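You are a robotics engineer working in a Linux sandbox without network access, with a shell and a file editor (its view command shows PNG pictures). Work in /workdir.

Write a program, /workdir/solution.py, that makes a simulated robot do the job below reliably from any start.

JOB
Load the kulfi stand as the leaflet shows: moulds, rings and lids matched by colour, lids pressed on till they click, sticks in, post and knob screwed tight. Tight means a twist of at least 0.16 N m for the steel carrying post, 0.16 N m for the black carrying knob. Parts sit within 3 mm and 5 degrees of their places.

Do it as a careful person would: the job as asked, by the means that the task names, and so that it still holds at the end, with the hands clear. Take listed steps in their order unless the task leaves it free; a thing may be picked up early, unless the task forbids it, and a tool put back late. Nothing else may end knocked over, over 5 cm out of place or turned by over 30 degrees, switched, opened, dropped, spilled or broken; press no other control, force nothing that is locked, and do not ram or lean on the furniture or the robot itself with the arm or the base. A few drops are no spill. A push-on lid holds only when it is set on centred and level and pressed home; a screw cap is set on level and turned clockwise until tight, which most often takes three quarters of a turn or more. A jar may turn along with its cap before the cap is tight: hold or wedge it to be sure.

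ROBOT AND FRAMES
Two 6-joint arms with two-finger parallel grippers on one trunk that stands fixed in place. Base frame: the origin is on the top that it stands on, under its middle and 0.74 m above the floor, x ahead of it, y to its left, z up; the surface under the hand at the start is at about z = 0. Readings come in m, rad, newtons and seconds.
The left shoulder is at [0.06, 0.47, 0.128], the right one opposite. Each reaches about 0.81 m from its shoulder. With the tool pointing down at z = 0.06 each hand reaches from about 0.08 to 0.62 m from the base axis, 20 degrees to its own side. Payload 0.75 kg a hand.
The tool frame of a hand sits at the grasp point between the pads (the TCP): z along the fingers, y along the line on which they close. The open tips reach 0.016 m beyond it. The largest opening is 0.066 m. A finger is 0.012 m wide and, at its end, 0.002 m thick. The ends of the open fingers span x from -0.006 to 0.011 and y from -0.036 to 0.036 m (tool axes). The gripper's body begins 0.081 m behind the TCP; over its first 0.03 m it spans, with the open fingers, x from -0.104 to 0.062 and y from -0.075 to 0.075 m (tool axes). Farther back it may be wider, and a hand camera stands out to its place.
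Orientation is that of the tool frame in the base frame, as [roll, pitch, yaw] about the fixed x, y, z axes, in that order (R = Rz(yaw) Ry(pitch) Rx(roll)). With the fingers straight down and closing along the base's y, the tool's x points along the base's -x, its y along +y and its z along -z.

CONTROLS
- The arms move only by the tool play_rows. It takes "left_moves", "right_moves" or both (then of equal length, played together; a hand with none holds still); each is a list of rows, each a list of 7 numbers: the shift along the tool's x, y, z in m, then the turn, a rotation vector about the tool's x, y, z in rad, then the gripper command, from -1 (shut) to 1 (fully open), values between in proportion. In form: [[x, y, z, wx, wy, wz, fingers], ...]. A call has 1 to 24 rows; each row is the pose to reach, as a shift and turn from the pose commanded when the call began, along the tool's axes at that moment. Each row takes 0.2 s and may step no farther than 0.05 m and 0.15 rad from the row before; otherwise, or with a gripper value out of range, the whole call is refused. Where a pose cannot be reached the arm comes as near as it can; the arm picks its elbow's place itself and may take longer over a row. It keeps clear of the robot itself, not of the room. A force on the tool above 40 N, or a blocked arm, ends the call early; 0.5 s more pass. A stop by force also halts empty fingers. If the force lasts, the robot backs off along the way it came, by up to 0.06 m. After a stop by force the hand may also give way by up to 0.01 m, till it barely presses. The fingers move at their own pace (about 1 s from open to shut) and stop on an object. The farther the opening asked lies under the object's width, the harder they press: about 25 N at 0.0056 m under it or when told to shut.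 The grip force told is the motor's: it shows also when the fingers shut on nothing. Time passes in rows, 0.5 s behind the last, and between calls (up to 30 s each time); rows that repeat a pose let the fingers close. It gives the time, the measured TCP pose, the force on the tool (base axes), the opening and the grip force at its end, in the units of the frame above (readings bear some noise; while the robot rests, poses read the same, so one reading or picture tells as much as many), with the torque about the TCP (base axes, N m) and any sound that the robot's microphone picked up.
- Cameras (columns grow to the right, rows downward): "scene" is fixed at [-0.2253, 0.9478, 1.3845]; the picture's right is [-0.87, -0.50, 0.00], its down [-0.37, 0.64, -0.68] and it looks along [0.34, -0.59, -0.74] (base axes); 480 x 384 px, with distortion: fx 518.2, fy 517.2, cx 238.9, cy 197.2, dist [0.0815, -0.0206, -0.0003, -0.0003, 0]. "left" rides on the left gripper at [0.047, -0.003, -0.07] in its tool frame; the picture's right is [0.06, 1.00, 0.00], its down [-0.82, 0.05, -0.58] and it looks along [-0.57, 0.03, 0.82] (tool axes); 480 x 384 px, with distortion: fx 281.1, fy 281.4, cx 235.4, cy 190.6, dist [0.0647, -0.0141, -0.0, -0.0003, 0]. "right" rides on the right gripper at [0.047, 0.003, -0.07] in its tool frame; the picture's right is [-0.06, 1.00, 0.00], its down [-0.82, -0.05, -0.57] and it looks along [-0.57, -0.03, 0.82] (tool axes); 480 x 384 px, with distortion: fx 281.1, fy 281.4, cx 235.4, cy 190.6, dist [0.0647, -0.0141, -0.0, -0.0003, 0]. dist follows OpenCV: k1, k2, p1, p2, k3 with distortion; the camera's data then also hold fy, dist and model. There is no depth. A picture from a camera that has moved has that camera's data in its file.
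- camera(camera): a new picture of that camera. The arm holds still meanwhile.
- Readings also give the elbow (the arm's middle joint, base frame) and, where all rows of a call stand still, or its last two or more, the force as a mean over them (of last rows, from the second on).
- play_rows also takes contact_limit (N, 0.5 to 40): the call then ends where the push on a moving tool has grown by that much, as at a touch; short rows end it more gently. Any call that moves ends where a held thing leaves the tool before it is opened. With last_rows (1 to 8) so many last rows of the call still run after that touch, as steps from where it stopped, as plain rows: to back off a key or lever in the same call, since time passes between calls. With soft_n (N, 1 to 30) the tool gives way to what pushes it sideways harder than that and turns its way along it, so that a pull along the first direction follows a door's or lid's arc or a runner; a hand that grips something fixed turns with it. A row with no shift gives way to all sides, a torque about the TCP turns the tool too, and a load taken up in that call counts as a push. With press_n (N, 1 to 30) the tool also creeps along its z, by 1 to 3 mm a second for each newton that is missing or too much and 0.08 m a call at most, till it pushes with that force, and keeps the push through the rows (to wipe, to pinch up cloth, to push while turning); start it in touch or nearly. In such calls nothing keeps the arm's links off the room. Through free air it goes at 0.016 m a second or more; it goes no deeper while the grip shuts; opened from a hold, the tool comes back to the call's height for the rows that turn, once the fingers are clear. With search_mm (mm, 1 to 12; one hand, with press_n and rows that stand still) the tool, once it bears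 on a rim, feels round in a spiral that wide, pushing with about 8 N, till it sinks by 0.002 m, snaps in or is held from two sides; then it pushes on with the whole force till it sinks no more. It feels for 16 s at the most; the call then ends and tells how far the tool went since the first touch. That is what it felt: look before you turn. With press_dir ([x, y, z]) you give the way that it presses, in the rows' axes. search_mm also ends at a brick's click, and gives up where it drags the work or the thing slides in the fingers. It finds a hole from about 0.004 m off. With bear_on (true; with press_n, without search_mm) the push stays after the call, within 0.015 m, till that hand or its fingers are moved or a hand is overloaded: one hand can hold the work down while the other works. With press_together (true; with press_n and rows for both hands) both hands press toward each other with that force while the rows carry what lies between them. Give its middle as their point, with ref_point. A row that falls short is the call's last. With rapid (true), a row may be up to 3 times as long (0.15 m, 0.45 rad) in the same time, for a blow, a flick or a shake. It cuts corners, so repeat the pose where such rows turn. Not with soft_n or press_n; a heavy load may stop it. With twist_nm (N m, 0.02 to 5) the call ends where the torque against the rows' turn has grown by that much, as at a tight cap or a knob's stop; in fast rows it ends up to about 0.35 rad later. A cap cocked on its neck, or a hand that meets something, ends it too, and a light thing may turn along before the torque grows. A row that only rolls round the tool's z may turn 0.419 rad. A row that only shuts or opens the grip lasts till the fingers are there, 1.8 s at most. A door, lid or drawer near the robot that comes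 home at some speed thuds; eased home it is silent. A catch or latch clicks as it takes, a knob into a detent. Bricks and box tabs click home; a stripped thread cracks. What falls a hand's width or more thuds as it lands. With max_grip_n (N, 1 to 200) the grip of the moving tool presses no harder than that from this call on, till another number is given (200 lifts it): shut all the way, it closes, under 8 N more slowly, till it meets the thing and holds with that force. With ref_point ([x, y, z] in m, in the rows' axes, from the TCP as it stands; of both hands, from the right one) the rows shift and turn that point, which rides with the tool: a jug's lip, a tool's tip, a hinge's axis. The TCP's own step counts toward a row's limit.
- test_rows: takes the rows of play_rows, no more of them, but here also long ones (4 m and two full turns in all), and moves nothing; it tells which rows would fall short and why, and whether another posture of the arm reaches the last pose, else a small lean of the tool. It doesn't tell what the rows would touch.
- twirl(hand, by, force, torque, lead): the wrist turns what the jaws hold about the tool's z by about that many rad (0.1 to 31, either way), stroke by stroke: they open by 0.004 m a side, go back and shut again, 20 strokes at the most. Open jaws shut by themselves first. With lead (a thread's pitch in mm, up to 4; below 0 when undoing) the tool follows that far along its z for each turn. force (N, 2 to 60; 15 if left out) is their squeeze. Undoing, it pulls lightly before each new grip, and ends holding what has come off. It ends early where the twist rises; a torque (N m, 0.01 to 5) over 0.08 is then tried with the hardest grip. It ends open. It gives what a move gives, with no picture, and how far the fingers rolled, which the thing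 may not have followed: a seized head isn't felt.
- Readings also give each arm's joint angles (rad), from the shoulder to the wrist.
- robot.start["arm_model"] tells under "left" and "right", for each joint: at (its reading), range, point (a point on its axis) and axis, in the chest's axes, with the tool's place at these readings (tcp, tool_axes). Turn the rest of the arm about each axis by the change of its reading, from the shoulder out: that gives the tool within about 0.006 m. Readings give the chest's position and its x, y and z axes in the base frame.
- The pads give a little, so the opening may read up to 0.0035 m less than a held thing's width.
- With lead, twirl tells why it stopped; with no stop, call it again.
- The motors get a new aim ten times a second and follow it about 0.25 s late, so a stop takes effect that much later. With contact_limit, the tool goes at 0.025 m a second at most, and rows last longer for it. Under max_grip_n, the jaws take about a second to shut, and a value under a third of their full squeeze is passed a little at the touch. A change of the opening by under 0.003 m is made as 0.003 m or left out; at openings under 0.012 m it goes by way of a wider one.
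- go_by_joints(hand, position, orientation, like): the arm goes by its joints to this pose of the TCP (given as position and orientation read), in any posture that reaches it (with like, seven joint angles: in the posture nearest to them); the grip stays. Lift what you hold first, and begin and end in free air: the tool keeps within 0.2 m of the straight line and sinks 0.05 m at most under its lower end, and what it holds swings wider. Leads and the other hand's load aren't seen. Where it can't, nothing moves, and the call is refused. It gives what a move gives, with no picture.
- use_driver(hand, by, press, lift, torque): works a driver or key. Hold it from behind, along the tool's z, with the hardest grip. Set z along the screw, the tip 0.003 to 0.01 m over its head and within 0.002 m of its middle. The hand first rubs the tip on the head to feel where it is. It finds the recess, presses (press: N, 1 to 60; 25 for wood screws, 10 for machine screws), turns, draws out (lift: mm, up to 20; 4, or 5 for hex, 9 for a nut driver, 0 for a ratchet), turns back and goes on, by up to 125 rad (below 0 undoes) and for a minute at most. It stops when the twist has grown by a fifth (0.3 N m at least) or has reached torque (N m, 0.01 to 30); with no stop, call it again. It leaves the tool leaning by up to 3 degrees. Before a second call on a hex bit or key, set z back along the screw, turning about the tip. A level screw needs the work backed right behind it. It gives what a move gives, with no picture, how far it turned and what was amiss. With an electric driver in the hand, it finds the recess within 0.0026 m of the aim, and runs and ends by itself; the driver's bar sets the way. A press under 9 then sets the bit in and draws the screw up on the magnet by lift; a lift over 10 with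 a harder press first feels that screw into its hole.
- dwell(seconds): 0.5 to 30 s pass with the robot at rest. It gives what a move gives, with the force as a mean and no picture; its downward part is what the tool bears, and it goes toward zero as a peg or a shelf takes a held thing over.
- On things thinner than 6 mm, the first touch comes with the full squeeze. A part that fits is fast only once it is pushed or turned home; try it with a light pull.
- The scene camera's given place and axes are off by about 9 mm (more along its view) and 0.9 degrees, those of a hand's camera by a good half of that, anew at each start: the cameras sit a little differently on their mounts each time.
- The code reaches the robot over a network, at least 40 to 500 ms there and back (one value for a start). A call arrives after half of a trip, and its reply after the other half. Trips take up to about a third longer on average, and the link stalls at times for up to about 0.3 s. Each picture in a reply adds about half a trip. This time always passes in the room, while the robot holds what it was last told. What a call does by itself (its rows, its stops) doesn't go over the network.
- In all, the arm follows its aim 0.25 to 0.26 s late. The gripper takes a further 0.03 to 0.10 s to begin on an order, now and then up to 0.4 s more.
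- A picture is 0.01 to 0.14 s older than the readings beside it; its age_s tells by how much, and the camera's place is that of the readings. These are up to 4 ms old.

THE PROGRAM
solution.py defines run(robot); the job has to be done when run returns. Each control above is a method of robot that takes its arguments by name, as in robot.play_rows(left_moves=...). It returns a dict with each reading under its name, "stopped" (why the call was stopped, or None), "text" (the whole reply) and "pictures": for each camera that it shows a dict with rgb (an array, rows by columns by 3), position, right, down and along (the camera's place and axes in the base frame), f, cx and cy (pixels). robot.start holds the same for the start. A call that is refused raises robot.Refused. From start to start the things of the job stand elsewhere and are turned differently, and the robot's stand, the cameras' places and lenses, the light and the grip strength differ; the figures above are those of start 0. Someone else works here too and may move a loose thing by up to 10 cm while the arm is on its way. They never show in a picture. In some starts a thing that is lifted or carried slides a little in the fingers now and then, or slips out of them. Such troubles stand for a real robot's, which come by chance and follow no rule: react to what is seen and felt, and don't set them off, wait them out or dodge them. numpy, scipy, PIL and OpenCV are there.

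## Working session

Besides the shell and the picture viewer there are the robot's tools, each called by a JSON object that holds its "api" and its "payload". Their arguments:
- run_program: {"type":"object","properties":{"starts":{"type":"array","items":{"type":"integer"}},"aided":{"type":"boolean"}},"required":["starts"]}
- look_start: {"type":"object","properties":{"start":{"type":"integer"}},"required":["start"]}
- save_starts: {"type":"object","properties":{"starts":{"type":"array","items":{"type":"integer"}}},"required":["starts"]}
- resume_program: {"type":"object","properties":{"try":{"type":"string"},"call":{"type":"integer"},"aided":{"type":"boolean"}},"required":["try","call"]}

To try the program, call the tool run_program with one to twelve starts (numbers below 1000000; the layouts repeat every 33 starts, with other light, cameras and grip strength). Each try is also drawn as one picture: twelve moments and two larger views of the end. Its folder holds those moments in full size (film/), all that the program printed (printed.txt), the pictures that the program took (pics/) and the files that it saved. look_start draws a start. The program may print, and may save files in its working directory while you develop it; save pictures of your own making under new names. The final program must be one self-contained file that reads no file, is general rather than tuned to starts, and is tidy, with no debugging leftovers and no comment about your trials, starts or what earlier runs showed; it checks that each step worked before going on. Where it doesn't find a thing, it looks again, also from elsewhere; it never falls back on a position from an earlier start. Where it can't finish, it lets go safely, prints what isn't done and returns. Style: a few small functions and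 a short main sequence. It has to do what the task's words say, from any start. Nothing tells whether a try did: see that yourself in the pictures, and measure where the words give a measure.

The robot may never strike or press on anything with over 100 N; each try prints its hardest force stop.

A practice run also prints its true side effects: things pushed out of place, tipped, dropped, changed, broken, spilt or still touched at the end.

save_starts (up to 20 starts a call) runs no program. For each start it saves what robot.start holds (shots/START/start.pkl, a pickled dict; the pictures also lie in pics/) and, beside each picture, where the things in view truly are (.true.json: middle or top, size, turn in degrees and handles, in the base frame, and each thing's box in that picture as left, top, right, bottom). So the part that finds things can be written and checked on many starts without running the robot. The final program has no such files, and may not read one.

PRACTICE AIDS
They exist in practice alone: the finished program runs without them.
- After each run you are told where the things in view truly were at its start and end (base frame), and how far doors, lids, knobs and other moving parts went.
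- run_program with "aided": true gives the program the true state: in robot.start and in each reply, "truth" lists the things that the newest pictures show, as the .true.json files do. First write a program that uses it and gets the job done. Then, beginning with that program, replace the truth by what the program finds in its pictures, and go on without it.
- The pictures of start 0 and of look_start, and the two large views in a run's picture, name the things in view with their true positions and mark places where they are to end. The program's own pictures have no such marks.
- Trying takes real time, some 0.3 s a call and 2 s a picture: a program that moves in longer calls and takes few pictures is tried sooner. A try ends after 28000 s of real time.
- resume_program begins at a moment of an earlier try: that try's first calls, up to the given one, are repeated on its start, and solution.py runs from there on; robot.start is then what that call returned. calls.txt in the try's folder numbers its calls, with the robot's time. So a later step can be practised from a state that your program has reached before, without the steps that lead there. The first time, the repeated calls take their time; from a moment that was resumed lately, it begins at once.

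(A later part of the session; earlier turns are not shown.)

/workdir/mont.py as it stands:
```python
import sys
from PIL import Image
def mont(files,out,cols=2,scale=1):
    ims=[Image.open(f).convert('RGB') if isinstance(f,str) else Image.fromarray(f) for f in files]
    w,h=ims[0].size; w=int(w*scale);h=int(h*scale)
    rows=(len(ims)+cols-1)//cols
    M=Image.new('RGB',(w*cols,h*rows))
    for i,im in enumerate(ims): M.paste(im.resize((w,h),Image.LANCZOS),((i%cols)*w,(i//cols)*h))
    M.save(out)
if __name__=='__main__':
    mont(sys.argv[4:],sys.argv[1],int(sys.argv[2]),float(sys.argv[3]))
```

View /workdir/v/a.png

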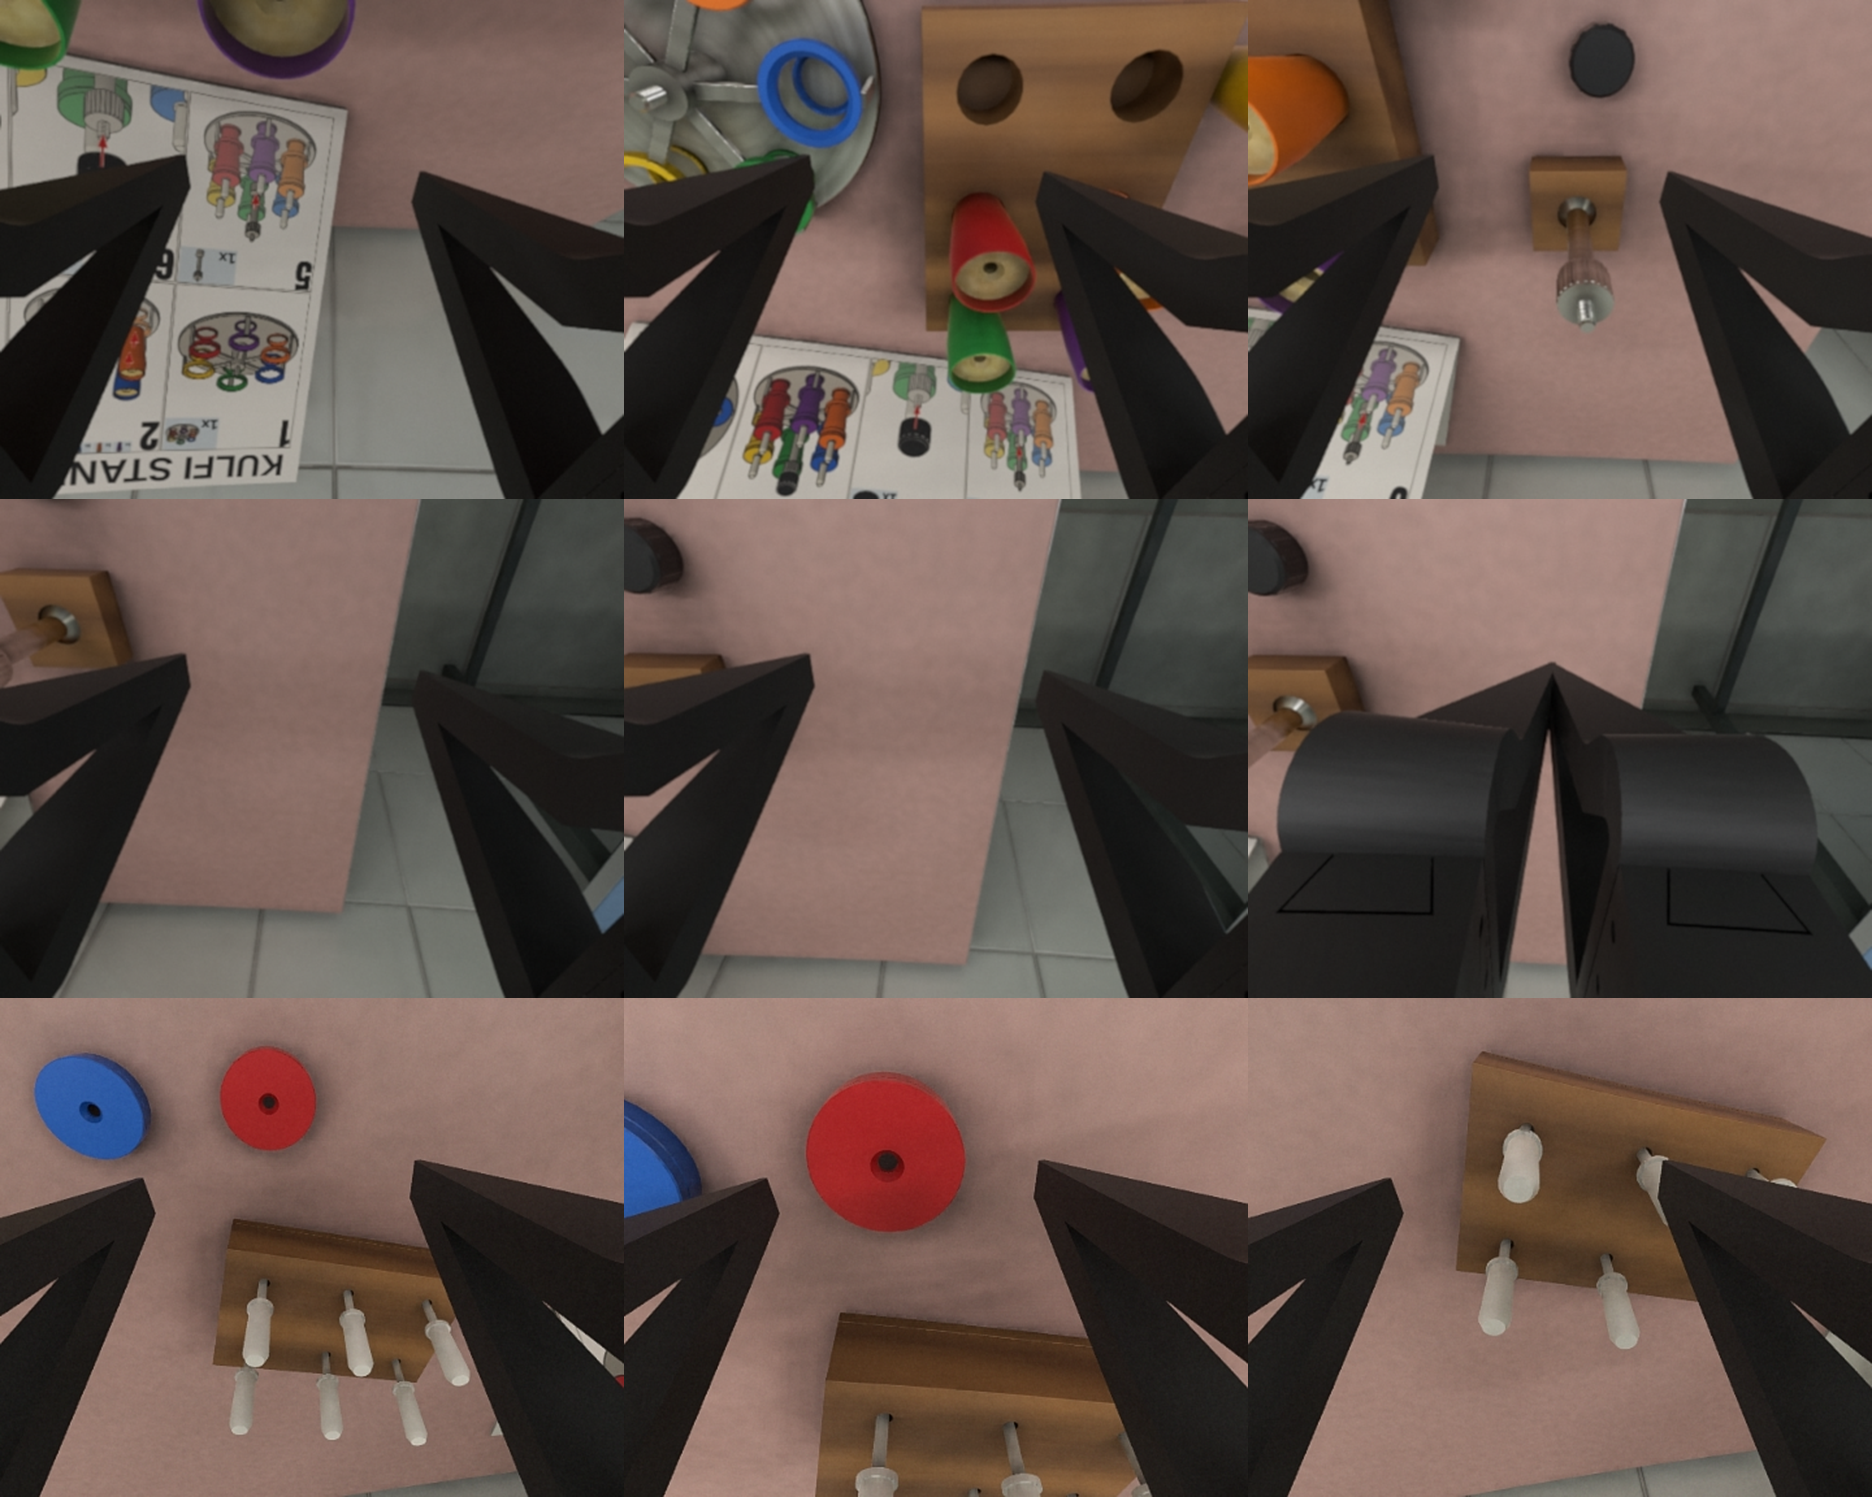

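View /workdir/runs/003_start0/film.png

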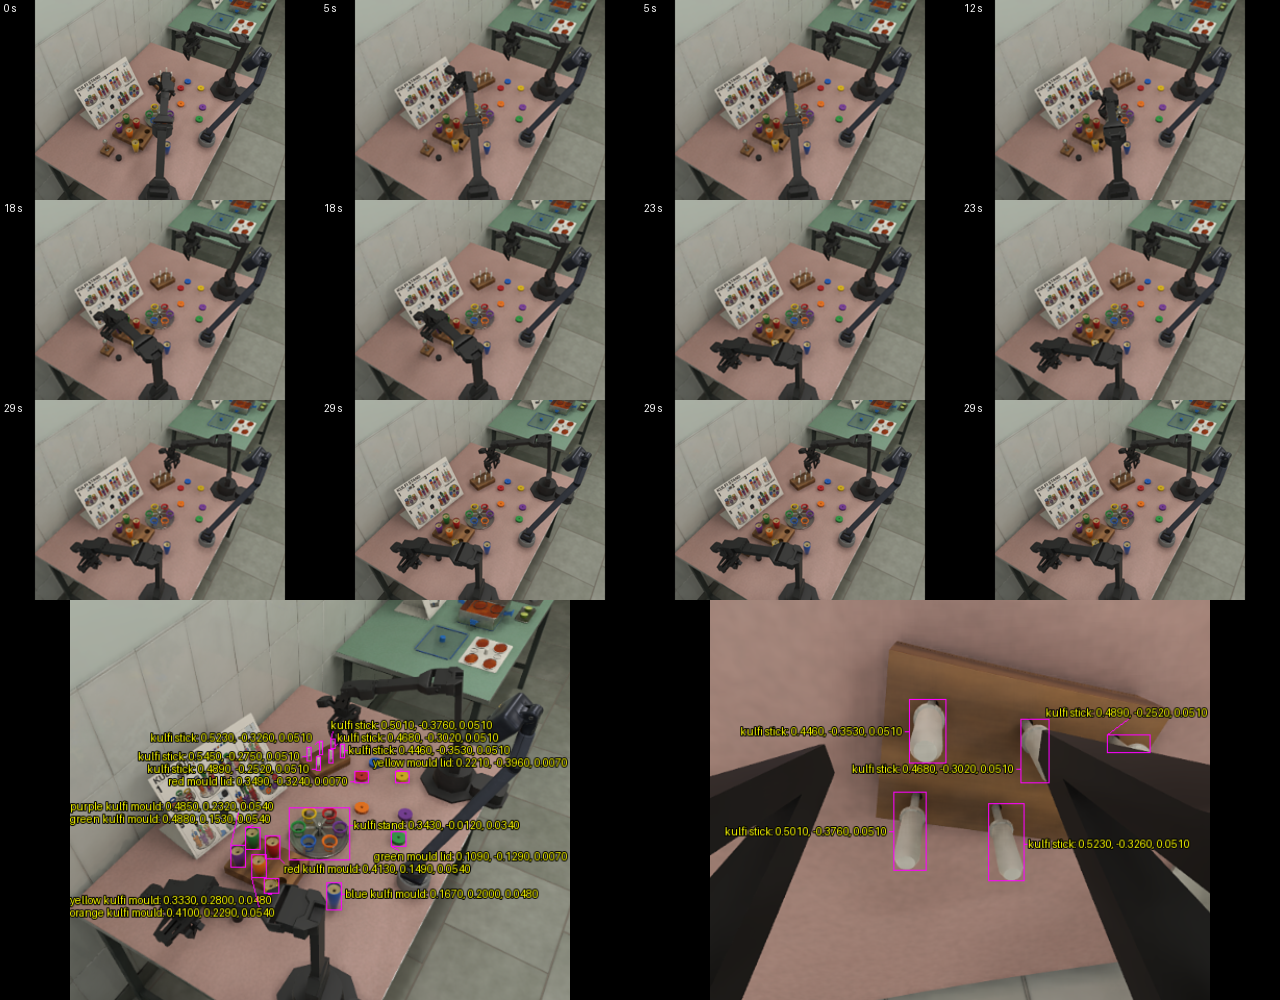

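```bash
cd /workdir && cat > ex/kin.py <<'E'
import numpy as np
from scipy.spatial.transform import Rotation as Rot
J6=[0,1,3,4,5,6]
def skew(v): return np.array([[0,-v[2],v[1]],[v[2],0,-v[0]],[-v[1],v[0],0.]])
def expm(v):
    t=np.sqrt(v[0]**2+v[1]**2+v[2]**2)
    if t<1e-12: return np.eye(3)
    K=skew(np.asarray(v)/t); return np.eye(3)+np.sin(t)*K+(1-np.cos(t))*K@K
def logm(R): return Rot.from_matrix(R).as_rotvec()
class Kin:
    def __init__(s,start,name):
        m=start['arm_model'][name]; c=np.array(start['chest position'])
        s.at=np.array(m['at'])[J6]; s.rng=np.array(m['range'])[J6]
        s.pt=np.array(m['point'])[J6]+np.array([0,0,0.128]); s.ax=np.array(m['axis'])[J6]; s.ax/=np.linalg.norm(s.ax,axis=1)[:,None]
        s.tcp=np.array(m['tcp'])+np.array([0,0,0.128]); s.R0=Rot.from_matrix(np.array(m['tool_axes']).T).as_matrix()
    def fk(s,q,full=False):
        R=np.eye(3);t=np.zeros(3);P=[];A=[]
        for i in range(6):
            P.append(R@s.pt[i]+t);A.append(R@s.ax[i])
            E=expm(s.ax[i]*(q[i]-s.at[i])); t=t+R@(s.pt[i]-E@s.pt[i]); R=R@E
        p=R@s.tcp+t
        if full:
            P=np.array(P);A=np.array(A)
            return p,R@s.R0,np.vstack([np.cross(A,p-P).T,A.T]),P,A
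        return p,R@s.R0
    def ik(s,p,R,q):
        q=np.array(q,float)
        for _ in range(60):
            a,b,J,_,_=s.fk(q,True)
            e=np.r_[p-a,logm(R@b.T)]
            if np.abs(e).max()<1e-6: break
            d=np.linalg.solve(J.T@J+1e-6*np.eye(6),J.T@e); q+=d/max(1,np.abs(d).max()/0.3)
        return q,np.abs(e).max()
E
python3 - <<'E'
import pickle,sys,json
sys.path.insert(0,'ex')
from kin import *
np.set_printoptions(precision=2,suppress=True,linewidth=200)
s,L=pickle.load(open('runs/003_start0/log.pkl','rb'))
K={n:Kin(s,n) for n in ('left','right')}
for fn,k,r,n,cp,cR,t in L:
    if fn!='play_rows':continue
    q=np.array(r[n+'_joint angles'])[J6];p,R=K[n].fk(q)
    pm=np.array(r[n+'_position']);Rm=Rot.from_euler('xyz',r[n+'_orientation']).as_matrix()
    print(n,(p-pm)*1e3,logm(R@Rm.T)*1e3,(K[n].ik(pm,Rm,q)[0]-q)*1e3)
for s in range(33):
    T=json.load(open(f'shots/{s}/pics/000_scene.true.json'))['things']
    dl=lambda t:np.hypot(t['centre'][0]-.06,t['centre'][1]-.47); dr=lambda t:np.hypot(t['centre'][0]-.06,t['centre'][1]+.47)
    st=T[0]
    m=[dl(t) for t in T if t['name'].endswith('mould')];k=[dr(t) for t in T if 'stick' in t['name']];l=[dr(t) for t in T if 'lid' in t['name']]
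    print(s,'stand %.3f %.3f'%(dl(st),dr(st)),'mould %.3f %.3f'%(min(m),max(m)),'stick %.3f %.3f'%(min(k),max(k)),'lid %.3f %.3f'%(min(l),max(l)))
E
```

```text
left [-0.34 -0.11 -0.31] [ 1.06  1.16 -1.38] [-0.42 -0.38 -0.11 -0.8  -0.53  1.16]
left [0.65 0.33 0.24] [ 0.8  -1.24  0.  ] [ 1.05 -0.47  1.03  1.05  0.12  1.22]
left [-0.45 -0.49 -0.86] [ 0.99  1.08 -0.09] [-1.34 -0.94 -0.96  0.43 -0.14 -1.39]
left [-0.21 -0.28 -0.21] [ 1.53  0.7  -0.32] [ -0.7  -17.82  35.08   0.99 -17.03   8.22]
left [-0.19 -0.31 -0.49] [ 0.9   1.35 -0.49] [ -0.41 -18.71  36.26   0.03 -17.18   8.33]
left [-0.1  -0.22 -0.45] [-0.71  0.36 -1.01] [-0.05  0.23 -1.77 -0.72  2.11 -0.03]
left [ 0.21  0.13 -0.23] [ 0.52 -0.06  1.02] [ 0.22 -0.83  0.52  0.73 -0.43 -0.9 ]
left [-0.05 -0.01  0.38] [-0.45  0.83  1.42] [-0.06  0.07  1.54 -1.12 -2.33 -0.21]
left [-0.14 -0.34  0.03] [-0.02 -0.65  0.45] [-0.93 -0.32  0.59  0.51  0.14 -1.43]
left [-0.15 -0.38  0.7 ] [-1.44 -1.15 -1.96] [-0.76  1.15  0.56  0.    0.13  1.2 ]
left [-0.01  0.05 -0.15] [-0.53  0.72  0.77] [ 0.46  0.09 -0.62 -0.9   0.52 -0.19]
left [-0.29 -0.18 -0.29] [0.43 0.56 0.42] [-0.83  0.04 -1.06  0.23  0.37 -1.3 ]
left [ 0.2  -0.41 -0.1 ] [-0.77 -0.85 -0.43] [-0.63 -0.46  0.24 -0.5   1.27 -0.02]
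left [-0.47 -0.15 -0.44] [0.79 1.68 0.  ] [-0.91 -0.1  -1.38  0.2  -0.34 -0.94]
left [0.15 0.07 0.15] [-0.32 -0.69  1.13] [ 0.35 -0.06  0.56 -0.46  0.13 -0.74]
left [-0.14  0.14 -0.26] [0.21 1.32 1.03] [ 0.2  -0.65 -0.1   0.48 -0.47 -0.97]
left [-0.07  0.32  0.04] [0.21 1.3  0.08] [ 0.66 -0.74  1.02  0.51 -1.52  0.41]
right [0.2  0.34 0.18] [ 1.12 -0.69 -0.22] [-0.22 -0.18  0.84 -0.72  0.46 -0.23]
right [ 0.11 -0.27 -0.23] [-0.71 -0.   -0.07] [ 0.5  -0.57 -0.16  0.77  0.41 -0.  ]
right [0.1  0.29 0.16] [-0.23 -1.52 -1.  ] [-1.17  0.28  0.26  0.89  0.73 -2.46]
right [ 0.05 -0.19  0.25] [0.36 0.5  0.3 ] [ 0.73  0.01  0.85 -0.5  -1.24  1.16]
0 stand 0.559 0.538 mould 0.290 0.533 stick 0.403 0.523 lid 0.177 0.345
1 stand 0.563 0.572 mould 0.185 0.448 stick 0.385 0.483 lid 0.199 0.440
2 stand 0.502 0.596 mould 0.193 0.500 stick 0.458 0.579 lid 0.183 0.394
3 stand 0.517 0.601 mould 0.202 0.446 stick 0.464 0.548 lid 0.229 0.427
4 stand 0.481 0.557 mould 0.185 0.400 stick 0.371 0.482 lid 0.304 0.364
5 stand 0.513 0.560 mould 0.268 0.480 stick 0.462 0.573 lid 0.188 0.394
6 stand 0.536 0.476 mould 0.173 0.432 stick 0.345 0.424 lid 0.248 0.335
7 stand 0.512 0.490 mould 0.266 0.407 stick 0.295 0.416 lid 0.185 0.341
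8 stand 0.512 0.596 mould 0.259 0.512 stick 0.435 0.554 lid 0.274 0.493
9 stand 0.553 0.632 mould 0.248 0.465 stick 0.448 0.560 lid 0.214 0.480
10 stand 0.556 0.600 mould 0.205 0.446 stick 0.427 0.538 lid 0.197 0.483
11 stand 0.535 0.516 mould 0.213 0.433 stick 0.429 0.537 lid 0.244 0.355
12 stand 0.452 0.626 mould 0.152 0.427 stick 0.428 0.553 lid 0.180 0.535
13 stand 0.515 0.636 mould 0.227 0.514 stick 0.484 0.596 lid 0.302 0.499
14 stand 0.446 0.586 mould 0.169 0.363 stick 0.342 0.456 lid 0.145 0.377
15 stand 0.626 0.516 mould 0.330 0.571 stick 0.437 0.501 lid 0.188 0.354
16 stand 0.611 0.560 mould 0.236 0.504 stick 0.419 0.510 lid 0.191 0.428
17 stand 0.554 0.610 mould 0.149 0.470 stick 0.485 0.597 lid 0.237 0.420
18 stand 0.526 0.649 mould 0.173 0.446 stick 0.476 0.592 lid 0.193 0.481
19 stand 0.563 0.536 mould 0.261 0.436 stick 0.408 0.512 lid 0.201 0.462
20 stand 0.494 0.548 mould 0.183 0.418 stick 0.382 0.500 lid 0.227 0.346
21 stand 0.573 0.548 mould 0.267 0.447 stick 0.420 0.530 lid 0.205 0.390
22 stand 0.577 0.495 mould 0.333 0.529 stick 0.435 0.542 lid 0.165 0.347
23 stand 0.506 0.589 mould 0.225 0.487 stick 0.477 0.582 lid 0.299 0.442
24 stand 0.565 0.439 mould 0.322 0.571 stick 0.309 0.427 lid 0.163 0.311
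25 stand 0.605 0.522 mould 0.353 0.652 stick 0.412 0.513 lid 0.165 0.333
26 stand 0.507 0.578 mould 0.183 0.466 stick 0.436 0.532 lid 0.184 0.408
27 stand 0.523 0.597 mould 0.165 0.512 stick 0.469 0.556 lid 0.246 0.401
28 stand 0.526 0.615 mould 0.154 0.446 stick 0.459 0.578 lid 0.222 0.468
29 stand 0.512 0.530 mould 0.230 0.443 stick 0.377 0.469 lid 0.141 0.388
30 stand 0.605 0.539 mould 0.266 0.522 stick 0.390 0.497 lid 0.149 0.344
31 stand 0.518 0.551 mould 0.162 0.475 stick 0.386 0.465 lid 0.173 0.462
32 stand 0.610 0.454 mould 0.293 0.503 stick 0.363 0.444 lid 0.155 0.282
```

```bash
cd /workdir && cat > ex/lib1.py <<'E'
import pickle, time
np.set_printoptions(precision=4,suppress=True,linewidth=200)
LOG=[]
def down(yaw=0.0,pitch=0.0,roll=0.0):
    return expm([0,0,yaw])@expm([0,-pitch,0])@expm([roll,0,0])@np.diag([-1.,1,-1])
class Arm:
    def __init__(s,robot,name):
        s.robot=robot;s.name=name;s.last=robot.start;s.grip=1.0;s.K=Kin(robot.start,name)
        s.cp,s.cR=s.pose(); s.sh=s.K.pt[1]; s.cq=s.q()
    def q(s): return np.array(s.last[s.name+'_joint angles'])[J6]
    def pose(s):
        return np.array(s.last[s.name+'_position']),Rot.from_euler('xyz',s.last[s.name+'_orientation']).as_matrix()
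    def call(s,fn,**k):
        t=time.time()
        r=getattr(s.robot,fn)(**k)
        if 'clock' in r: s.last=r
        LOG.append((fn,k,r,s.name,s.cq.copy(),s.last,time.time()-t))
        return r
    def az(s,p): return np.arctan2(p[1]-s.sh[1],p[0]-s.sh[0])
    def solve(s,p,R):
        if np.linalg.norm(p-0.1997*R[:,2]-s.sh)>0.598: return None
        sg=-1 if s.name=='left' else 1
        q,e=s.K.ik(p,R,[sg*s.az(p),0.1,1.3,0,1.5,0])
        if e>1e-4 or (q<s.K.rng[:,0]+.05).any() or (q>s.K.rng[:,1]-.05).any() or q[2]<0.25: return None
        return q
    def moveq(s,q,hold=0,step=0.04,**k):
        n=1
        while True:
            Q=[s.cq+(q-s.cq)*i/n for i in range(n+1)];P=[s.K.fk(x) for x in Q]
            if all(np.linalg.norm(a[0]-b[0])<step and np.linalg.norm(logm(a[1].T@b[1]))<0.13 for a,b in zip(P,P[1:])): break
            n+=1
        P=list(zip(P[1:],Q[1:])); P+=[P[-1]]*hold
        while P:
            ch,P=P[:24],P[24:]
            cp,cR=s.K.fk(s.cq)
            rows=[[*map(float,cR.T@(a-cp)),*map(float,logm(cR.T@b)),s.grip] for (a,b),_ in ch]
            s.cq=ch[-1][1]
            r=s.call('play_rows',**{s.name+'_moves':rows},**k)
            if r['stopped']: print('STOP',r['stopped']); break
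            for key in r:
                if 'reach' in key: print(key,r[key])
        print(s.name,s.cq,((s.q()-s.cq)*1e3).round(0),r[s.name+'_contact_force'],r['clock'])
        return r
    def pic(s,cam=None):
        return s.call('camera',camera=cam or s.name)
def dump(robot):
    pickle.dump((robot.start,LOG),open('log.pkl','wb'))
E
cat ex/kin.py ex/lib1.py > solution.py; cat >> solution.py <<'E'
def run(robot):
    L=Arm(robot,'left');Rr=Arm(robot,'right')
    T=robot.start['truth']; st=np.array(T[0]['centre'])
    rng=np.random.default_rng(1)
    try:
        def park(A):
            sg=1 if A.name=='left' else -1
            p=np.array([0.36,sg*0.5,0.25]); A.moveq(A.solve(p,down(A.az(p),0.1)))
        park(Rr)
        for A in (L,Rr):
            tg=[np.array(t['centre']) for t in T if (t['name'].endswith('mould') if A is L else 'lid' in t['name'])]
            poses=[]
            while len(poses)<40:
                c=st if len(poses)<26 else tg[rng.integers(len(tg))]
                R=down(A.az(c)+rng.uniform(-1,1)*(1.5 if len(poses)%3==0 else 0.4),rng.uniform(-0.3,0.55),rng.uniform(-.15,.15))
                ray=R@np.array([-0.3,0,0.95]); d=rng.uniform(0.17,0.36)
                p=c-ray*d-R@np.array([0.047,0,-0.07])+rng.uniform(-.02,.02,3)
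                if p[2]<0.17 or p[2]>0.33 or np.hypot(p[0],p[1])<0.2 or p[0]<0.1 or p[0]>0.45 or np.hypot(*(p-A.sh)[:2])<0.2: continue
                q=A.solve(p,R)
                if q is not None and q[4]>0.5: poses.append(q)
            while poses:
                i=int(np.argmin([np.abs(q-A.cq).sum() for q in poses]))
                A.moveq(poses.pop(i),hold=1); A.pic()
            p=st*[1,1,0]+[0,0,0.16]; p[:2]+=(A.sh-p)[:2]*0.1
            q=A.solve(p,down(A.az(p),0.3)); A.moveq(q,hold=1)
            for sg in [1]*6+[-1]*10+[1]*6:
                A.moveq(A.cq+sg*0.003*np.ones(6)*[1,1,1,2,2,2])
            A.grip=-1;A.moveq(A.cq);A.pic()
            A.grip=-0.4;A.moveq(A.cq);A.pic()
            A.grip=0.3;A.moveq(A.cq);A.pic()
            A.grip=1;A.moveq(A.cq);A.pic()
            park(A)
        A.pic('scene')
    finally: dump(robot)
E
```

```text
(no output)
```

{"api": "run_program", "payload": {"starts": [0,4,7], "aided": true}}

```text
start 0: the program ran to its end; ended at 186 s after 226 calls; force stops 0; side effects: none; picture: runs/004_start0/film.png
truly, at the start (base frame, m): kulfi stand middle [0.343, -0.012, 0.034], turned -90.0 degrees; red kulfi mould middle [0.413, 0.149, 0.054], turned -88.0 degrees; kulfi stick middle [0.489, -0.252, 0.051], turned -113.0 degrees; yellow kulfi mould middle [0.333, 0.28, 0.048], turned 24.0 degrees; kulfi stick middle [0.468, -0.302, 0.051], turned -113.0 degrees; green kulfi mould middle [0.488, 0.153, 0.054], turned -88.0 degrees; kulfi stick middle [0.446, -0.353, 0.051], turned -113.0 degrees; blue kulfi mould middle [0.167, 0.2, 0.048], turned -6.0 degrees; kulfi stick middle [0.545, -0.275, 0.051], turned -113.0 degrees; orange kulfi mould middle [0.41, 0.229, 0.054], turned -88.0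 degrees; kulfi stick middle [0.523, -0.326, 0.051], turned -113.0 degrees; purple kulfi mould middle [0.485, 0.232, 0.054], turned -88.0 degrees; kulfi stick middle [0.501, -0.376, 0.051], turned -113.0 degrees; red mould lid middle [0.349, -0.324, 0.007], turned -21.0 degrees; yellow mould lid middle [0.221, -0.396, 0.007], turned -75.0 degrees; green mould lid middle [0.109, -0.129, 0.007], turned -42.0 degrees
truly, at the end (base frame, m): kulfi stand middle [0.343, -0.012, 0.034], turned -90.0 degrees; red kulfi mould middle [0.413, 0.149, 0.054], turned -88.0 degrees; kulfi stick middle [0.489, -0.252, 0.051], turned -113.0 degrees; yellow kulfi mould middle [0.333, 0.28, 0.048], turned 24.0 degrees; kulfi stick middle [0.468, -0.302, 0.051], turned -113.0 degrees; green kulfi mould middle [0.488, 0.153, 0.054], turned -88.0 degrees; kulfi stick middle [0.446, -0.353, 0.051], turned -113.0 degrees; blue kulfi mould middle [0.167, 0.2, 0.048], turned -6.0 degrees; kulfi stick middle [0.545, -0.275, 0.051], turned -113.0 degrees; orange kulfi mould middle [0.41, 0.229, 0.054], turned -88.0 degrees; kulfi stick middle [0.523, -0.326, 0.051], turned -113.0 degrees; purple kulfi mould middle [0.485, 0.232, 0.054], turned -88.0 degrees; kulfi stick middle [0.501, -0.376, 0.051], turned -113.0 degrees; red mould lid middle [0.349, -0.324, 0.007], turned -21.0 degrees; yellow mould lid middle [0.221, -0.396, 0.007], turned -75.0 degrees; green mould lid middle [0.109, -0.129, 0.007], turned -42.0 degrees
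 -12.] [1.5, 0.5, 0.7] 162.2
right [1.0293 0.2567 1.5188 0.024  1.1151 0.0233] [-6.  0. -8. -8. -0. -4.] [0.5, 0.6, 1.9] 163.0
right [1.0323 0.2597 1.5218 0.03   1.1211 0.0293] [-4.  0. -9. -7.  6. -8.] [0.0, -0.7, 1.9] 163.7
right [1.0353 0.2627 1.5248 0.036  1.1271 0.0353] [ -4.  -3.  -7. -12.  -0.  -2.] [0.5, -0.3, 2.1] 164.5
right [1.0323 0.2597 1.5218 0.03   1.1211 0.0293] [-1.  4. -4. -6. 12.  2.] [-2.4, -3.4, -0.6] 165.2
right [1.0293 0.2567 1.5188 0.024  1.1151 0.0233] [ 2.  7. -1. -5. 12.  5.] [-2.7, -3.6, -2.7] 166.0
right [1.0263 0.2537 1.5158 0.018  1.1091 0.0173] [ 5. 10.  2. -1.  8. -0.] [-1.9, -2.6, -1.6] 166.8
right [1.0233 0.2507 1.5128 0.012  1.1031 0.0113] [ 8. 13. -2. -5. 14.  5.] [-3.3, -2.9, -1.7] 167.5
right [1.0203 0.2477 1.5098 0.006  1.0971 0.0053] [ 6. 16.  0. -6. 10.  7.] [-1.2, -1.1, -1.5] 168.3
right [ 1.0173  0.2447  1.5068 -0.      1.0911 -0.0007] [ 6. 19. -1. -3. 14. 10.] [-1.3, -0.9, -1.7] 169.0
right [ 1.0143  0.2417  1.5038 -0.006   1.0851 -0.0067] [ 7. 20. -1. -4. 15.  5.] [0.4, 0.2, -2.4] 169.8
right [ 1.0113  0.2387  1.5008 -0.012   1.0791 -0.0127] [ 8. 23. -5. -5. 15. 11.] [-0.3, 0.9, -2.9] 170.7
right [ 1.0083  0.2357  1.4978 -0.018   1.0731 -0.0187] [ 8. 26. -4. -5. 13.  3.] [0.5, 0.5, -1.6] 171.4
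right [ 1.0053  0.2327  1.4948 -0.024   1.0671 -0.0247] [ 9. 22. -1. -9.  8.  9.] [0.7, 2.9, -1.6] 172.2
right [ 1.0083  0.2357  1.4978 -0.018   1.0731 -0.0187] [ 4. 17. -4. -3.  2. -0.] [2.7, 4.4, -0.5] 172.9
right [ 1.0113  0.2387  1.5008 -0.012   1.0791 -0.0127] [ 1. 14. -5. -7. -0. -4.] [3.8, 5.3, 0.8] 173.7
right [ 1.0143  0.2417  1.5038 -0.006   1.0851 -0.0067] [-2. 11. -7. -6. -1. -7.] [3.1, 4.0, 0.7] 174.4
right [ 1.0173  0.2447  1.5068 -0.      1.0911 -0.0007] [-3.  8. -4. -7.  3. -2.] [3.3, 3.9, 1.0] 175.2
right [1.0203 0.2477 1.5098 0.006  1.0971 0.0053] [-1.  5. -6. -9.  1. -3.] [2.4, 1.5, 1.6] 175.9
right [1.0233 0.2507 1.5128 0.012  1.1031 0.0113] [ -2.   2.  -7. -12.   5.   1.] [0.5, 0.8, 2.1] 176.7
right [1.0233 0.2507 1.5128 0.012  1.1031 0.0113] [-2.  2. -2. -9.  2.  3.] [1.4, 1.4, 1.5] 178.3
right [1.0233 0.2507 1.5128 0.012  1.1031 0.0113] [-2.  2. -2. -9.  2.  3.] [0.7, 0.4, 0.5] 179.3
right [1.0233 0.2507 1.5128 0.012  1.1031 0.0113] [ -0.   2.  -2. -10.   2.   5.] [1.2, 0.9, 1.0] 180.5
right [1.0233 0.2507 1.5128 0.012  1.1031 0.0113] [ -0.   2.  -2. -10.   2.   5.] [-1.2, -0.8, -0.3] 181.8
right [-0.0996 -0.2548  1.7744 -0.      1.5229 -0.0007] [ -1.  19. -11.  12.   1.  -2.] [4.6, 0.7, 2.4] 185.4

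start 4: the program ran to its end; ended at 265 s after 226 calls; force stops 0; side effects: none; picture: runs/004_start4/film.png
truly, at the start (base frame, m): kulfi stand middle [0.279, 0.042, 0.034], turned 179.0 degrees; red kulfi mould middle [0.31, 0.251, 0.054], turned -102.0 degrees; kulfi stick middle [0.362, -0.154, 0.051], turned -87.0 degrees; yellow kulfi mould middle [0.019, 0.29, 0.048], turned -106.0 degrees; kulfi stick middle [0.365, -0.209, 0.051], turned -87.0 degrees; green kulfi mould middle [0.384, 0.235, 0.054], turned -102.0 degrees; kulfi stick middle [0.368, -0.264, 0.051], turned -87.0 degrees; blue kulfi mould middle [0.107, 0.216, 0.048], turned -56.0 degrees; kulfi stick middle [0.421, -0.151, 0.051], turned -87.0 degrees; orange kulfi mould middle [0.327, 0.329, 0.054], turned -102.0 degrees; kulfi stick middle [0.424, -0.206, 0.051], turned -87.0 degrees; purple kulfi mould middle [0.401, 0.313, 0.054], turned -102.0 degrees; kulfi stick middle [0.427, -0.261, 0.051], turned -87.0 degrees; red mould lid middle [0.241, -0.224, 0.007], turned -96.0 degrees; yellow mould lid middle [0.029, -0.168, 0.007], turned 152.0 degrees; green mould lid middle [0.142, -0.115, 0.007], turned -107.0 degrees
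truly, at the end (base frame, m): kulfi stand middle [0.279, 0.042, 0.034], turned 179.0 degrees; red kulfi mould middle [0.31, 0.251, 0.054], turned -102.0 degrees; kulfi stick middle [0.362, -0.154, 0.051], turned -87.0 degrees; yellow kulfi mould middle [0.019, 0.29, 0.048], turned -106.0 degrees; kulfi stick middle [0.365, -0.209, 0.051], turned -87.0 degrees; green kulfi mould middle [0.384, 0.235, 0.054], turned -102.0 degrees; kulfi stick middle [0.368, -0.264, 0.051], turned -87.0 degrees; blue kulfi mould middle [0.107, 0.216, 0.048], turned -56.0 degrees; kulfi stick middle [0.421, -0.151, 0.051], turned -87.0 degrees; orange kulfi mould middle [0.327, 0.329, 0.054], turned -102.0 degrees; kulfi stick middle [0.424, -0.206, 0.051], turned -87.0 degrees; purple kulfi mould middle [0.401, 0.313, 0.054], turned -102.0 degrees; kulfi stick middle [0.427, -0.261, 0.051], turned -87.0 degrees; red mould lid middle [0.241, -0.224, 0.007], turned -96.0 degrees; yellow mould lid middle [0.029, -0.168, 0.007], turned 152.0 degrees; green mould lid middle [0.142, -0.115, 0.007], turned -107.0 degrees
231] [ -4.   8.  -8. -15.   3.   1.] [1.3, 2.6, 0.6] 233.8
right [1.1815 0.3159 1.4389 0.0302 1.1476 0.0291] [ -6.   5. -10. -11.   2.  -1.] [1.5, 0.0, 0.8] 234.9
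right [1.1845 0.3189 1.4419 0.0362 1.1536 0.0351] [ -5.   2. -11. -13.   3.  -5.] [0.7, 1.1, 1.5] 235.9
right [1.1815 0.3159 1.4389 0.0302 1.1476 0.0291] [ -2.   5.  -6. -14.   6.   6.] [1.3, 0.2, 0.6] 236.9
right [1.1785 0.3129 1.4359 0.0242 1.1416 0.0231] [  1.  10.  -3. -10.   1.   8.] [2.6, 5.1, 1.9] 238.0
right [1.1755 0.3099 1.4329 0.0182 1.1356 0.0171] [ 4. 13.  0. -6.  4.  7.] [1.0, 4.1, -0.7] 239.0
right [1.1725 0.3069 1.4299 0.0122 1.1296 0.0111] [ 7. 14.  3. -9.  6. 10.] [-0.6, -0.3, -2.6] 240.1
right [1.1695 0.3039 1.4269 0.0062 1.1236 0.0051] [ 10.  17.   4. -15.  10.  16.] [-0.8, 0.7, -2.7] 241.1
right [ 1.1665  0.3009  1.4239  0.0002  1.1176 -0.0009] [  8.  20.   4. -12.  13.   8.] [-0.3, -0.4, -3.4] 242.2
right [ 1.1635  0.2979  1.4209 -0.0058  1.1116 -0.0069] [  9.  18.   7. -11.   2.   9.] [-0.5, 3.6, -2.1] 243.2
right [ 1.1605  0.2949  1.4179 -0.0118  1.1056 -0.0129] [ 7. 21.  8. -7.  2. 10.] [0.1, 1.9, -1.4] 244.2
right [ 1.1575  0.2919  1.4149 -0.0178  1.0996 -0.0189] [  8.  20.   9. -12.   3.  12.] [0.5, 1.3, -2.4] 245.3
right [ 1.1545  0.2889  1.4119 -0.0238  1.0936 -0.0249] [ 7. 22.  7. -9.  6. 11.] [0.6, 2.2, -2.9] 246.3
right [ 1.1575  0.2919  1.4149 -0.0178  1.0996 -0.0189] [  4.  17.   4. -13.  -2.   3.] [0.6, 4.0, -1.2] 247.3
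right [ 1.1605  0.2949  1.4179 -0.0118  1.1056 -0.0129] [  1.  14.   1. -11.  -1.  -1.] [1.0, 4.3, -0.5] 248.4
right [ 1.1635  0.2979  1.4209 -0.0058  1.1116 -0.0069] [ -2.  11.  -2. -17.   0.   2.] [2.5, 4.3, -0.8] 249.4
right [ 1.1665  0.3009  1.4239  0.0002  1.1176 -0.0009] [ -3.   8.  -5. -17.   1.  -4.] [1.7, 3.1, 0.9] 250.5
right [1.1695 0.3039 1.4269 0.0062 1.1236 0.0051] [ -4.   5.  -3. -15.  -3.   4.] [1.5, 2.8, 1.5] 251.5
right [1.1725 0.3069 1.4299 0.0122 1.1296 0.0111] [ -4.   2.  -6. -17.   3.   1.] [0.6, 0.0, 0.9] 252.6
right [1.1725 0.3069 1.4299 0.0122 1.1296 0.0111] [ -2.   2.  -1. -14.  -1.   5.] [2.1, 2.3, 1.3] 254.4
right [1.1725 0.3069 1.4299 0.0122 1.1296 0.0111] [ -2.   2.  -1. -17.   1.   6.] [1.1, -1.1, -0.6] 256.1
right [1.1725 0.3069 1.4299 0.0122 1.1296 0.0111] [ -2.   2.  -1. -12.  -3.   5.] [0.6, 3.2, 1.7] 258.0
right [1.1725 0.3069 1.4299 0.0122 1.1296 0.0111] [ -2.   2.  -1. -15.  -3.   6.] [0.9, 0.6, 0.5] 259.8
right [-0.0999 -0.2547  1.7741  0.0001  1.5229 -0.001 ] [ 2.  7. -4. 14. -1. -1.] [5.1, 0.4, 2.4] 264.6

start 7: the program ran to its end; ended at 290 s after 226 calls; force stops 0; side effects: none; picture: runs/004_start7/film.png
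truly, at the start (base frame, m): kulfi stand middle [0.234, -0.012, 0.034], turned -94.0 degrees; red kulfi mould middle [0.245, 0.206, 0.054], turned -95.0 degrees; kulfi stick middle [0.337, -0.208, 0.051], turned -104.0 degrees; yellow kulfi mould middle [-0.046, 0.156, 0.048], turned 32.0 degrees; kulfi stick middle [0.324, -0.261, 0.051], turned -104.0 degrees; green kulfi mould middle [0.32, 0.199, 0.054], turned -95.0 degrees; kulfi stick middle [0.311, -0.315, 0.051], turned -104.0 degrees; blue kulfi mould middle [0.085, 0.064, 0.048], turned -142.0 degrees; kulfi stick middle [0.395, -0.223, 0.051], turned -104.0 degrees; orange kulfi mould middle [0.252, 0.286, 0.054], turned -95.0 degrees; kulfi stick middle [0.382, -0.276, 0.051], turned -104.0 degrees; purple kulfi mould middle [0.327, 0.279, 0.054], turned -95.0 degrees; kulfi stick middle [0.369, -0.329, 0.051], turned -104.0 degrees; red mould lid middle [0.207, -0.256, 0.007], turned -15.0 degrees; yellow mould lid middle [-0.053, -0.324, 0.007], turned -64.0 degrees; green mould lid middle [-0.003, -0.135, 0.007], turned 143.0 degrees
truly, at the end (base frame, m): kulfi stand middle [0.234, -0.012, 0.034], turned -94.0 degrees; red kulfi mould middle [0.245, 0.206, 0.054], turned -95.0 degrees; kulfi stick middle [0.337, -0.208, 0.051], turned -104.0 degrees; yellow kulfi mould middle [-0.046, 0.156, 0.048], turned 32.0 degrees; kulfi stick middle [0.324, -0.261, 0.051], turned -104.0 degrees; green kulfi mould middle [0.32, 0.199, 0.054], turned -95.0 degrees; kulfi stick middle [0.311, -0.315, 0.051], turned -104.0 degrees; blue kulfi mould middle [0.085, 0.064, 0.048], turned -142.0 degrees; kulfi stick middle [0.395, -0.223, 0.051], turned -104.0 degrees; orange kulfi mould middle [0.252,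 0.286, 0.054], turned -95.0 degrees; kulfi stick middle [0.382, -0.276, 0.051], turned -104.0 degrees; purple kulfi mould middle [0.327, 0.279, 0.054], turned -95.0 degrees; kulfi stick middle [0.369, -0.329, 0.051], turned -104.0 degrees; red mould lid middle [0.207, -0.256, 0.007], turned -15.0 degrees; yellow mould lid middle [-0.053, -0.324, 0.007], turned -64.0 degrees; green mould lid middle [-0.003, -0.135, 0.007], turned 143.0 degrees
-6. -12.  -3.  -2.] [0.1, 0.6, 1.9] 256.0
right [1.2226 0.1181 1.7162 0.03   1.0682 0.029 ] [-7. -3. -7. -9.  4. -6.] [0.8, -0.2, 1.9] 257.2
right [1.2256 0.1211 1.7192 0.036  1.0742 0.035 ] [ -6.  -6.  -2. -15.  -1.  -0.] [1.1, -0.1, 3.1] 258.3
right [1.2226 0.1181 1.7162 0.03   1.0682 0.029 ] [-1. -1.  1. -9.  5.  4.] [-0.4, -2.8, 0.0] 259.5
right [1.2196 0.1151 1.7132 0.024  1.0622 0.023 ] [  2.   2.   4. -10.   6.   7.] [0.0, -1.3, -0.4] 260.6
right [1.2166 0.1121 1.7102 0.018  1.0562 0.017 ] [  5.   5.   6. -13.   9.   9.] [-0.9, -1.5, -0.6] 261.9
right [1.2136 0.1091 1.7072 0.012  1.0502 0.011 ] [ 4.  8.  9. -9.  4. 12.] [-2.3, -1.2, -1.4] 263.0
right [1.2106 0.1061 1.7042 0.006  1.0442 0.005 ] [  7.  11.   3. -13.  10.  12.] [-1.1, -3.6, -1.6] 264.1
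right [ 1.2076  0.1031  1.7012  0.      1.0382 -0.001 ] [  7.  12.   2. -12.   7.   6.] [-1.8, -2.4, -1.9] 265.3
right [ 1.2046  0.1001  1.6982 -0.006   1.0322 -0.007 ] [ 10.  15.   5. -13.   8.  12.] [-0.7, -0.4, -2.0] 266.4
right [ 1.2016  0.0971  1.6952 -0.012   1.0262 -0.013 ] [  9.  18.   7. -18.   5.  18.] [-0.5, 2.3, -2.9] 267.6
right [ 1.1986  0.0941  1.6922 -0.018   1.0202 -0.019 ] [  5.  19.   4. -10.   6.   5.] [0.0, 2.9, -1.6] 268.8
right [ 1.1956  0.0911  1.6892 -0.024   1.0142 -0.025 ] [  7.  17.   7. -13.  -0.  11.] [0.5, 4.7, -1.4] 269.9
right [ 1.1986  0.0941  1.6922 -0.018   1.0202 -0.019 ] [  4.  12.   4. -13.   3.   3.] [-0.2, 1.8, -1.5] 271.0
right [ 1.2016  0.0971  1.6952 -0.012   1.0262 -0.013 ] [  1.   9.   1. -18.   5.   1.] [0.5, -0.9, -2.0] 272.1
right [ 1.2046  0.1001  1.6982 -0.006   1.0322 -0.007 ] [-2.  6. -2. -8. -1. -3.] [0.4, 1.9, 1.3] 273.2
right [ 1.2076  0.1031  1.7012  0.      1.0382 -0.001 ] [ -4.   3.  -3. -16.  -1.   3.] [2.2, 3.2, 0.4] 274.4
right [1.2106 0.1061 1.7042 0.006  1.0442 0.005 ] [ -3.  -0.  -6. -16.   7.  -2.] [0.6, -2.9, 0.6] 275.5
right [1.2136 0.1091 1.7072 0.012  1.0502 0.011 ] [ -3.  -3.  -5. -14.  -1.  -1.] [0.8, 1.8, 1.5] 276.7
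right [1.2136 0.1091 1.7072 0.012  1.0502 0.011 ] [ -3.  -1.  -4. -14.  -1.  -1.] [0.3, -1.1, 1.2] 278.6
right [1.2136 0.1091 1.7072 0.012  1.0502 0.011 ] [ -3.  -1.  -4. -14.   1.  -1.] [0.0, -0.5, 0.9] 280.6
right [1.2136 0.1091 1.7072 0.012  1.0502 0.011 ] [ -3.  -1.  -4. -12.   1.  -1.] [0.1, -1.3, 0.4] 282.8
right [1.2136 0.1091 1.7072 0.012  1.0502 0.011 ] [ -1.   1.  -4. -12.   2.  -1.] [-1.1, -2.3, 0.0] 284.7
right [-0.0998 -0.2547  1.774   0.      1.5232 -0.0009] [-1.  5. -1. 12. -3. -2.] [4.6, -0.1, 1.4] 289.4
```

```bash
cd /workdir && cat > fr.py <<'E'
import pickle,sys
sys.path.insert(0,'ex')
from kin import *
np.set_printoptions(precision=1,suppress=True,linewidth=200)
for st in (0,4,7):
    s,L=pickle.load(open(f'runs/004_start{st}/log.pkl','rb'))
    for n in ('left','right'):
        K=Kin(s,n);prev=None;D=[];E=[];T=[];Q=[]
        for fn,k,r,nn,cq,last,t in L:
            if fn!='play_rows' or nn!=n: continue
            q=np.array(r[n+'_joint angles'])[J6]
            J=K.fk(q,True)[2]; tau=J.T@np.r_[r[n+'_contact_force'],r[n+'_torque']]
            if prev is not None and np.abs(cq-prev).max()>0.05: D.append(cq-prev);E.append((q-cq)*1e3);T.append(tau);Q.append(q)
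            prev=cq
        D=np.array(D);E=np.array(E);T=np.array(T)
        out=[]
        for j in range(6):
            ok=np.abs(D[:,j])>0.04
            A=np.c_[np.ones(ok.sum()),np.sign(D[ok,j])];c=np.linalg.lstsq(A,E[ok,j],rcond=None)[0]
            A2=np.c_[np.ones(len(T)),T[:,j]];c2=np.linalg.lstsq(A2,E[:,j],rcond=None)[0]
            out.append('%.1f%+.1fs(%.1f)|%.1f%+.1ft(%.1f)'%(c[0],c[1],(A@c-E[ok,j]).std(),c2[0],c2[1],(A2@c2-E[:,j]).std()))
        print(st,n,'  '.join(out))
E
python3 fr.py; python3 mont.py v/a.png 4 1 $(ls runs/004_start4/pics/*left.png | sed -n '3p;8p;14p;20p;26p;32p') $(ls runs/004_start7/pics/*right.png | sed -n '3p;8p;14p;20p;43p;44p')
```

```text
0 left -3.7+1.2s(7.7)|-3.4+1.4t(7.2)  -5.2-9.0s(7.6)|-5.2+1.2t(11.8)  8.6-5.9s(8.1)|8.5+2.8t(8.7)  3.1-0.4s(8.3)|4.1+8.0t(8.2)  -2.9-0.5s(5.0)|-2.9+0.1t(5.1)  -3.5-5.4s(7.9)|-3.0+63.3t(8.6)
0 right 1.4-4.0s(4.1)|1.1+4.2t(5.3)  11.5-7.5s(8.2)|12.2+0.2t(11.3)  -6.3-6.1s(11.1)|-7.3+2.6t(11.3)  -2.7-3.4s(5.7)|-3.5+1.6t(6.8)  5.8-2.5s(6.7)|5.2+1.2t(6.8)  0.3-7.0s(4.0)|0.7+81.4t(4.9)
4 left -4.0-2.3s(6.2)|-3.3+13.5t(5.5)  -1.0-8.6s(5.4)|-1.0-2.5t(9.5)  8.3-7.4s(5.5)|8.1+3.8t(6.2)  5.1-0.0s(6.6)|4.9+1.5t(7.7)  -3.9-2.4s(4.7)|-3.8-0.6t(4.9)  -3.2-4.0s(6.6)|-2.8+29.9t(7.4)
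4 right 4.1-2.4s(3.2)|3.6+5.0t(4.4)  2.6-6.6s(8.0)|3.4-2.1t(10.9)  0.5-6.3s(8.4)|1.1+2.4t(8.3)  -9.9-1.9s(3.2)|-9.8+10.0t(4.8)  1.9-2.3s(6.1)|1.3+1.0t(6.0)  5.0-5.1s(4.6)|3.9+66.1t(4.9)
7 left -1.2-0.8s(8.9)|-1.0+3.0t(8.2)  -6.4-6.2s(7.5)|-5.7+0.1t(9.2)  9.4-6.9s(6.5)|9.1+3.3t(7.7)  1.0+0.3s(5.8)|2.8+10.5t(7.2)  -2.5-3.1s(4.9)|-2.2+1.0t(5.6)  -2.9-4.8s(9.0)|-3.6+63.8t(8.8)
7 right 3.5-3.7s(3.7)|3.9+11.9t(4.6)  3.2-5.9s(7.6)|3.3-0.7t(10.1)  -0.3-5.5s(8.4)|-0.5+2.7t(8.9)  -8.6-2.5s(3.6)|-8.8+1.4t(4.9)  2.2-2.9s(4.6)|1.8+1.9t(5.3)  4.0-5.9s(3.8)|2.8+86.7t(4.3)
```

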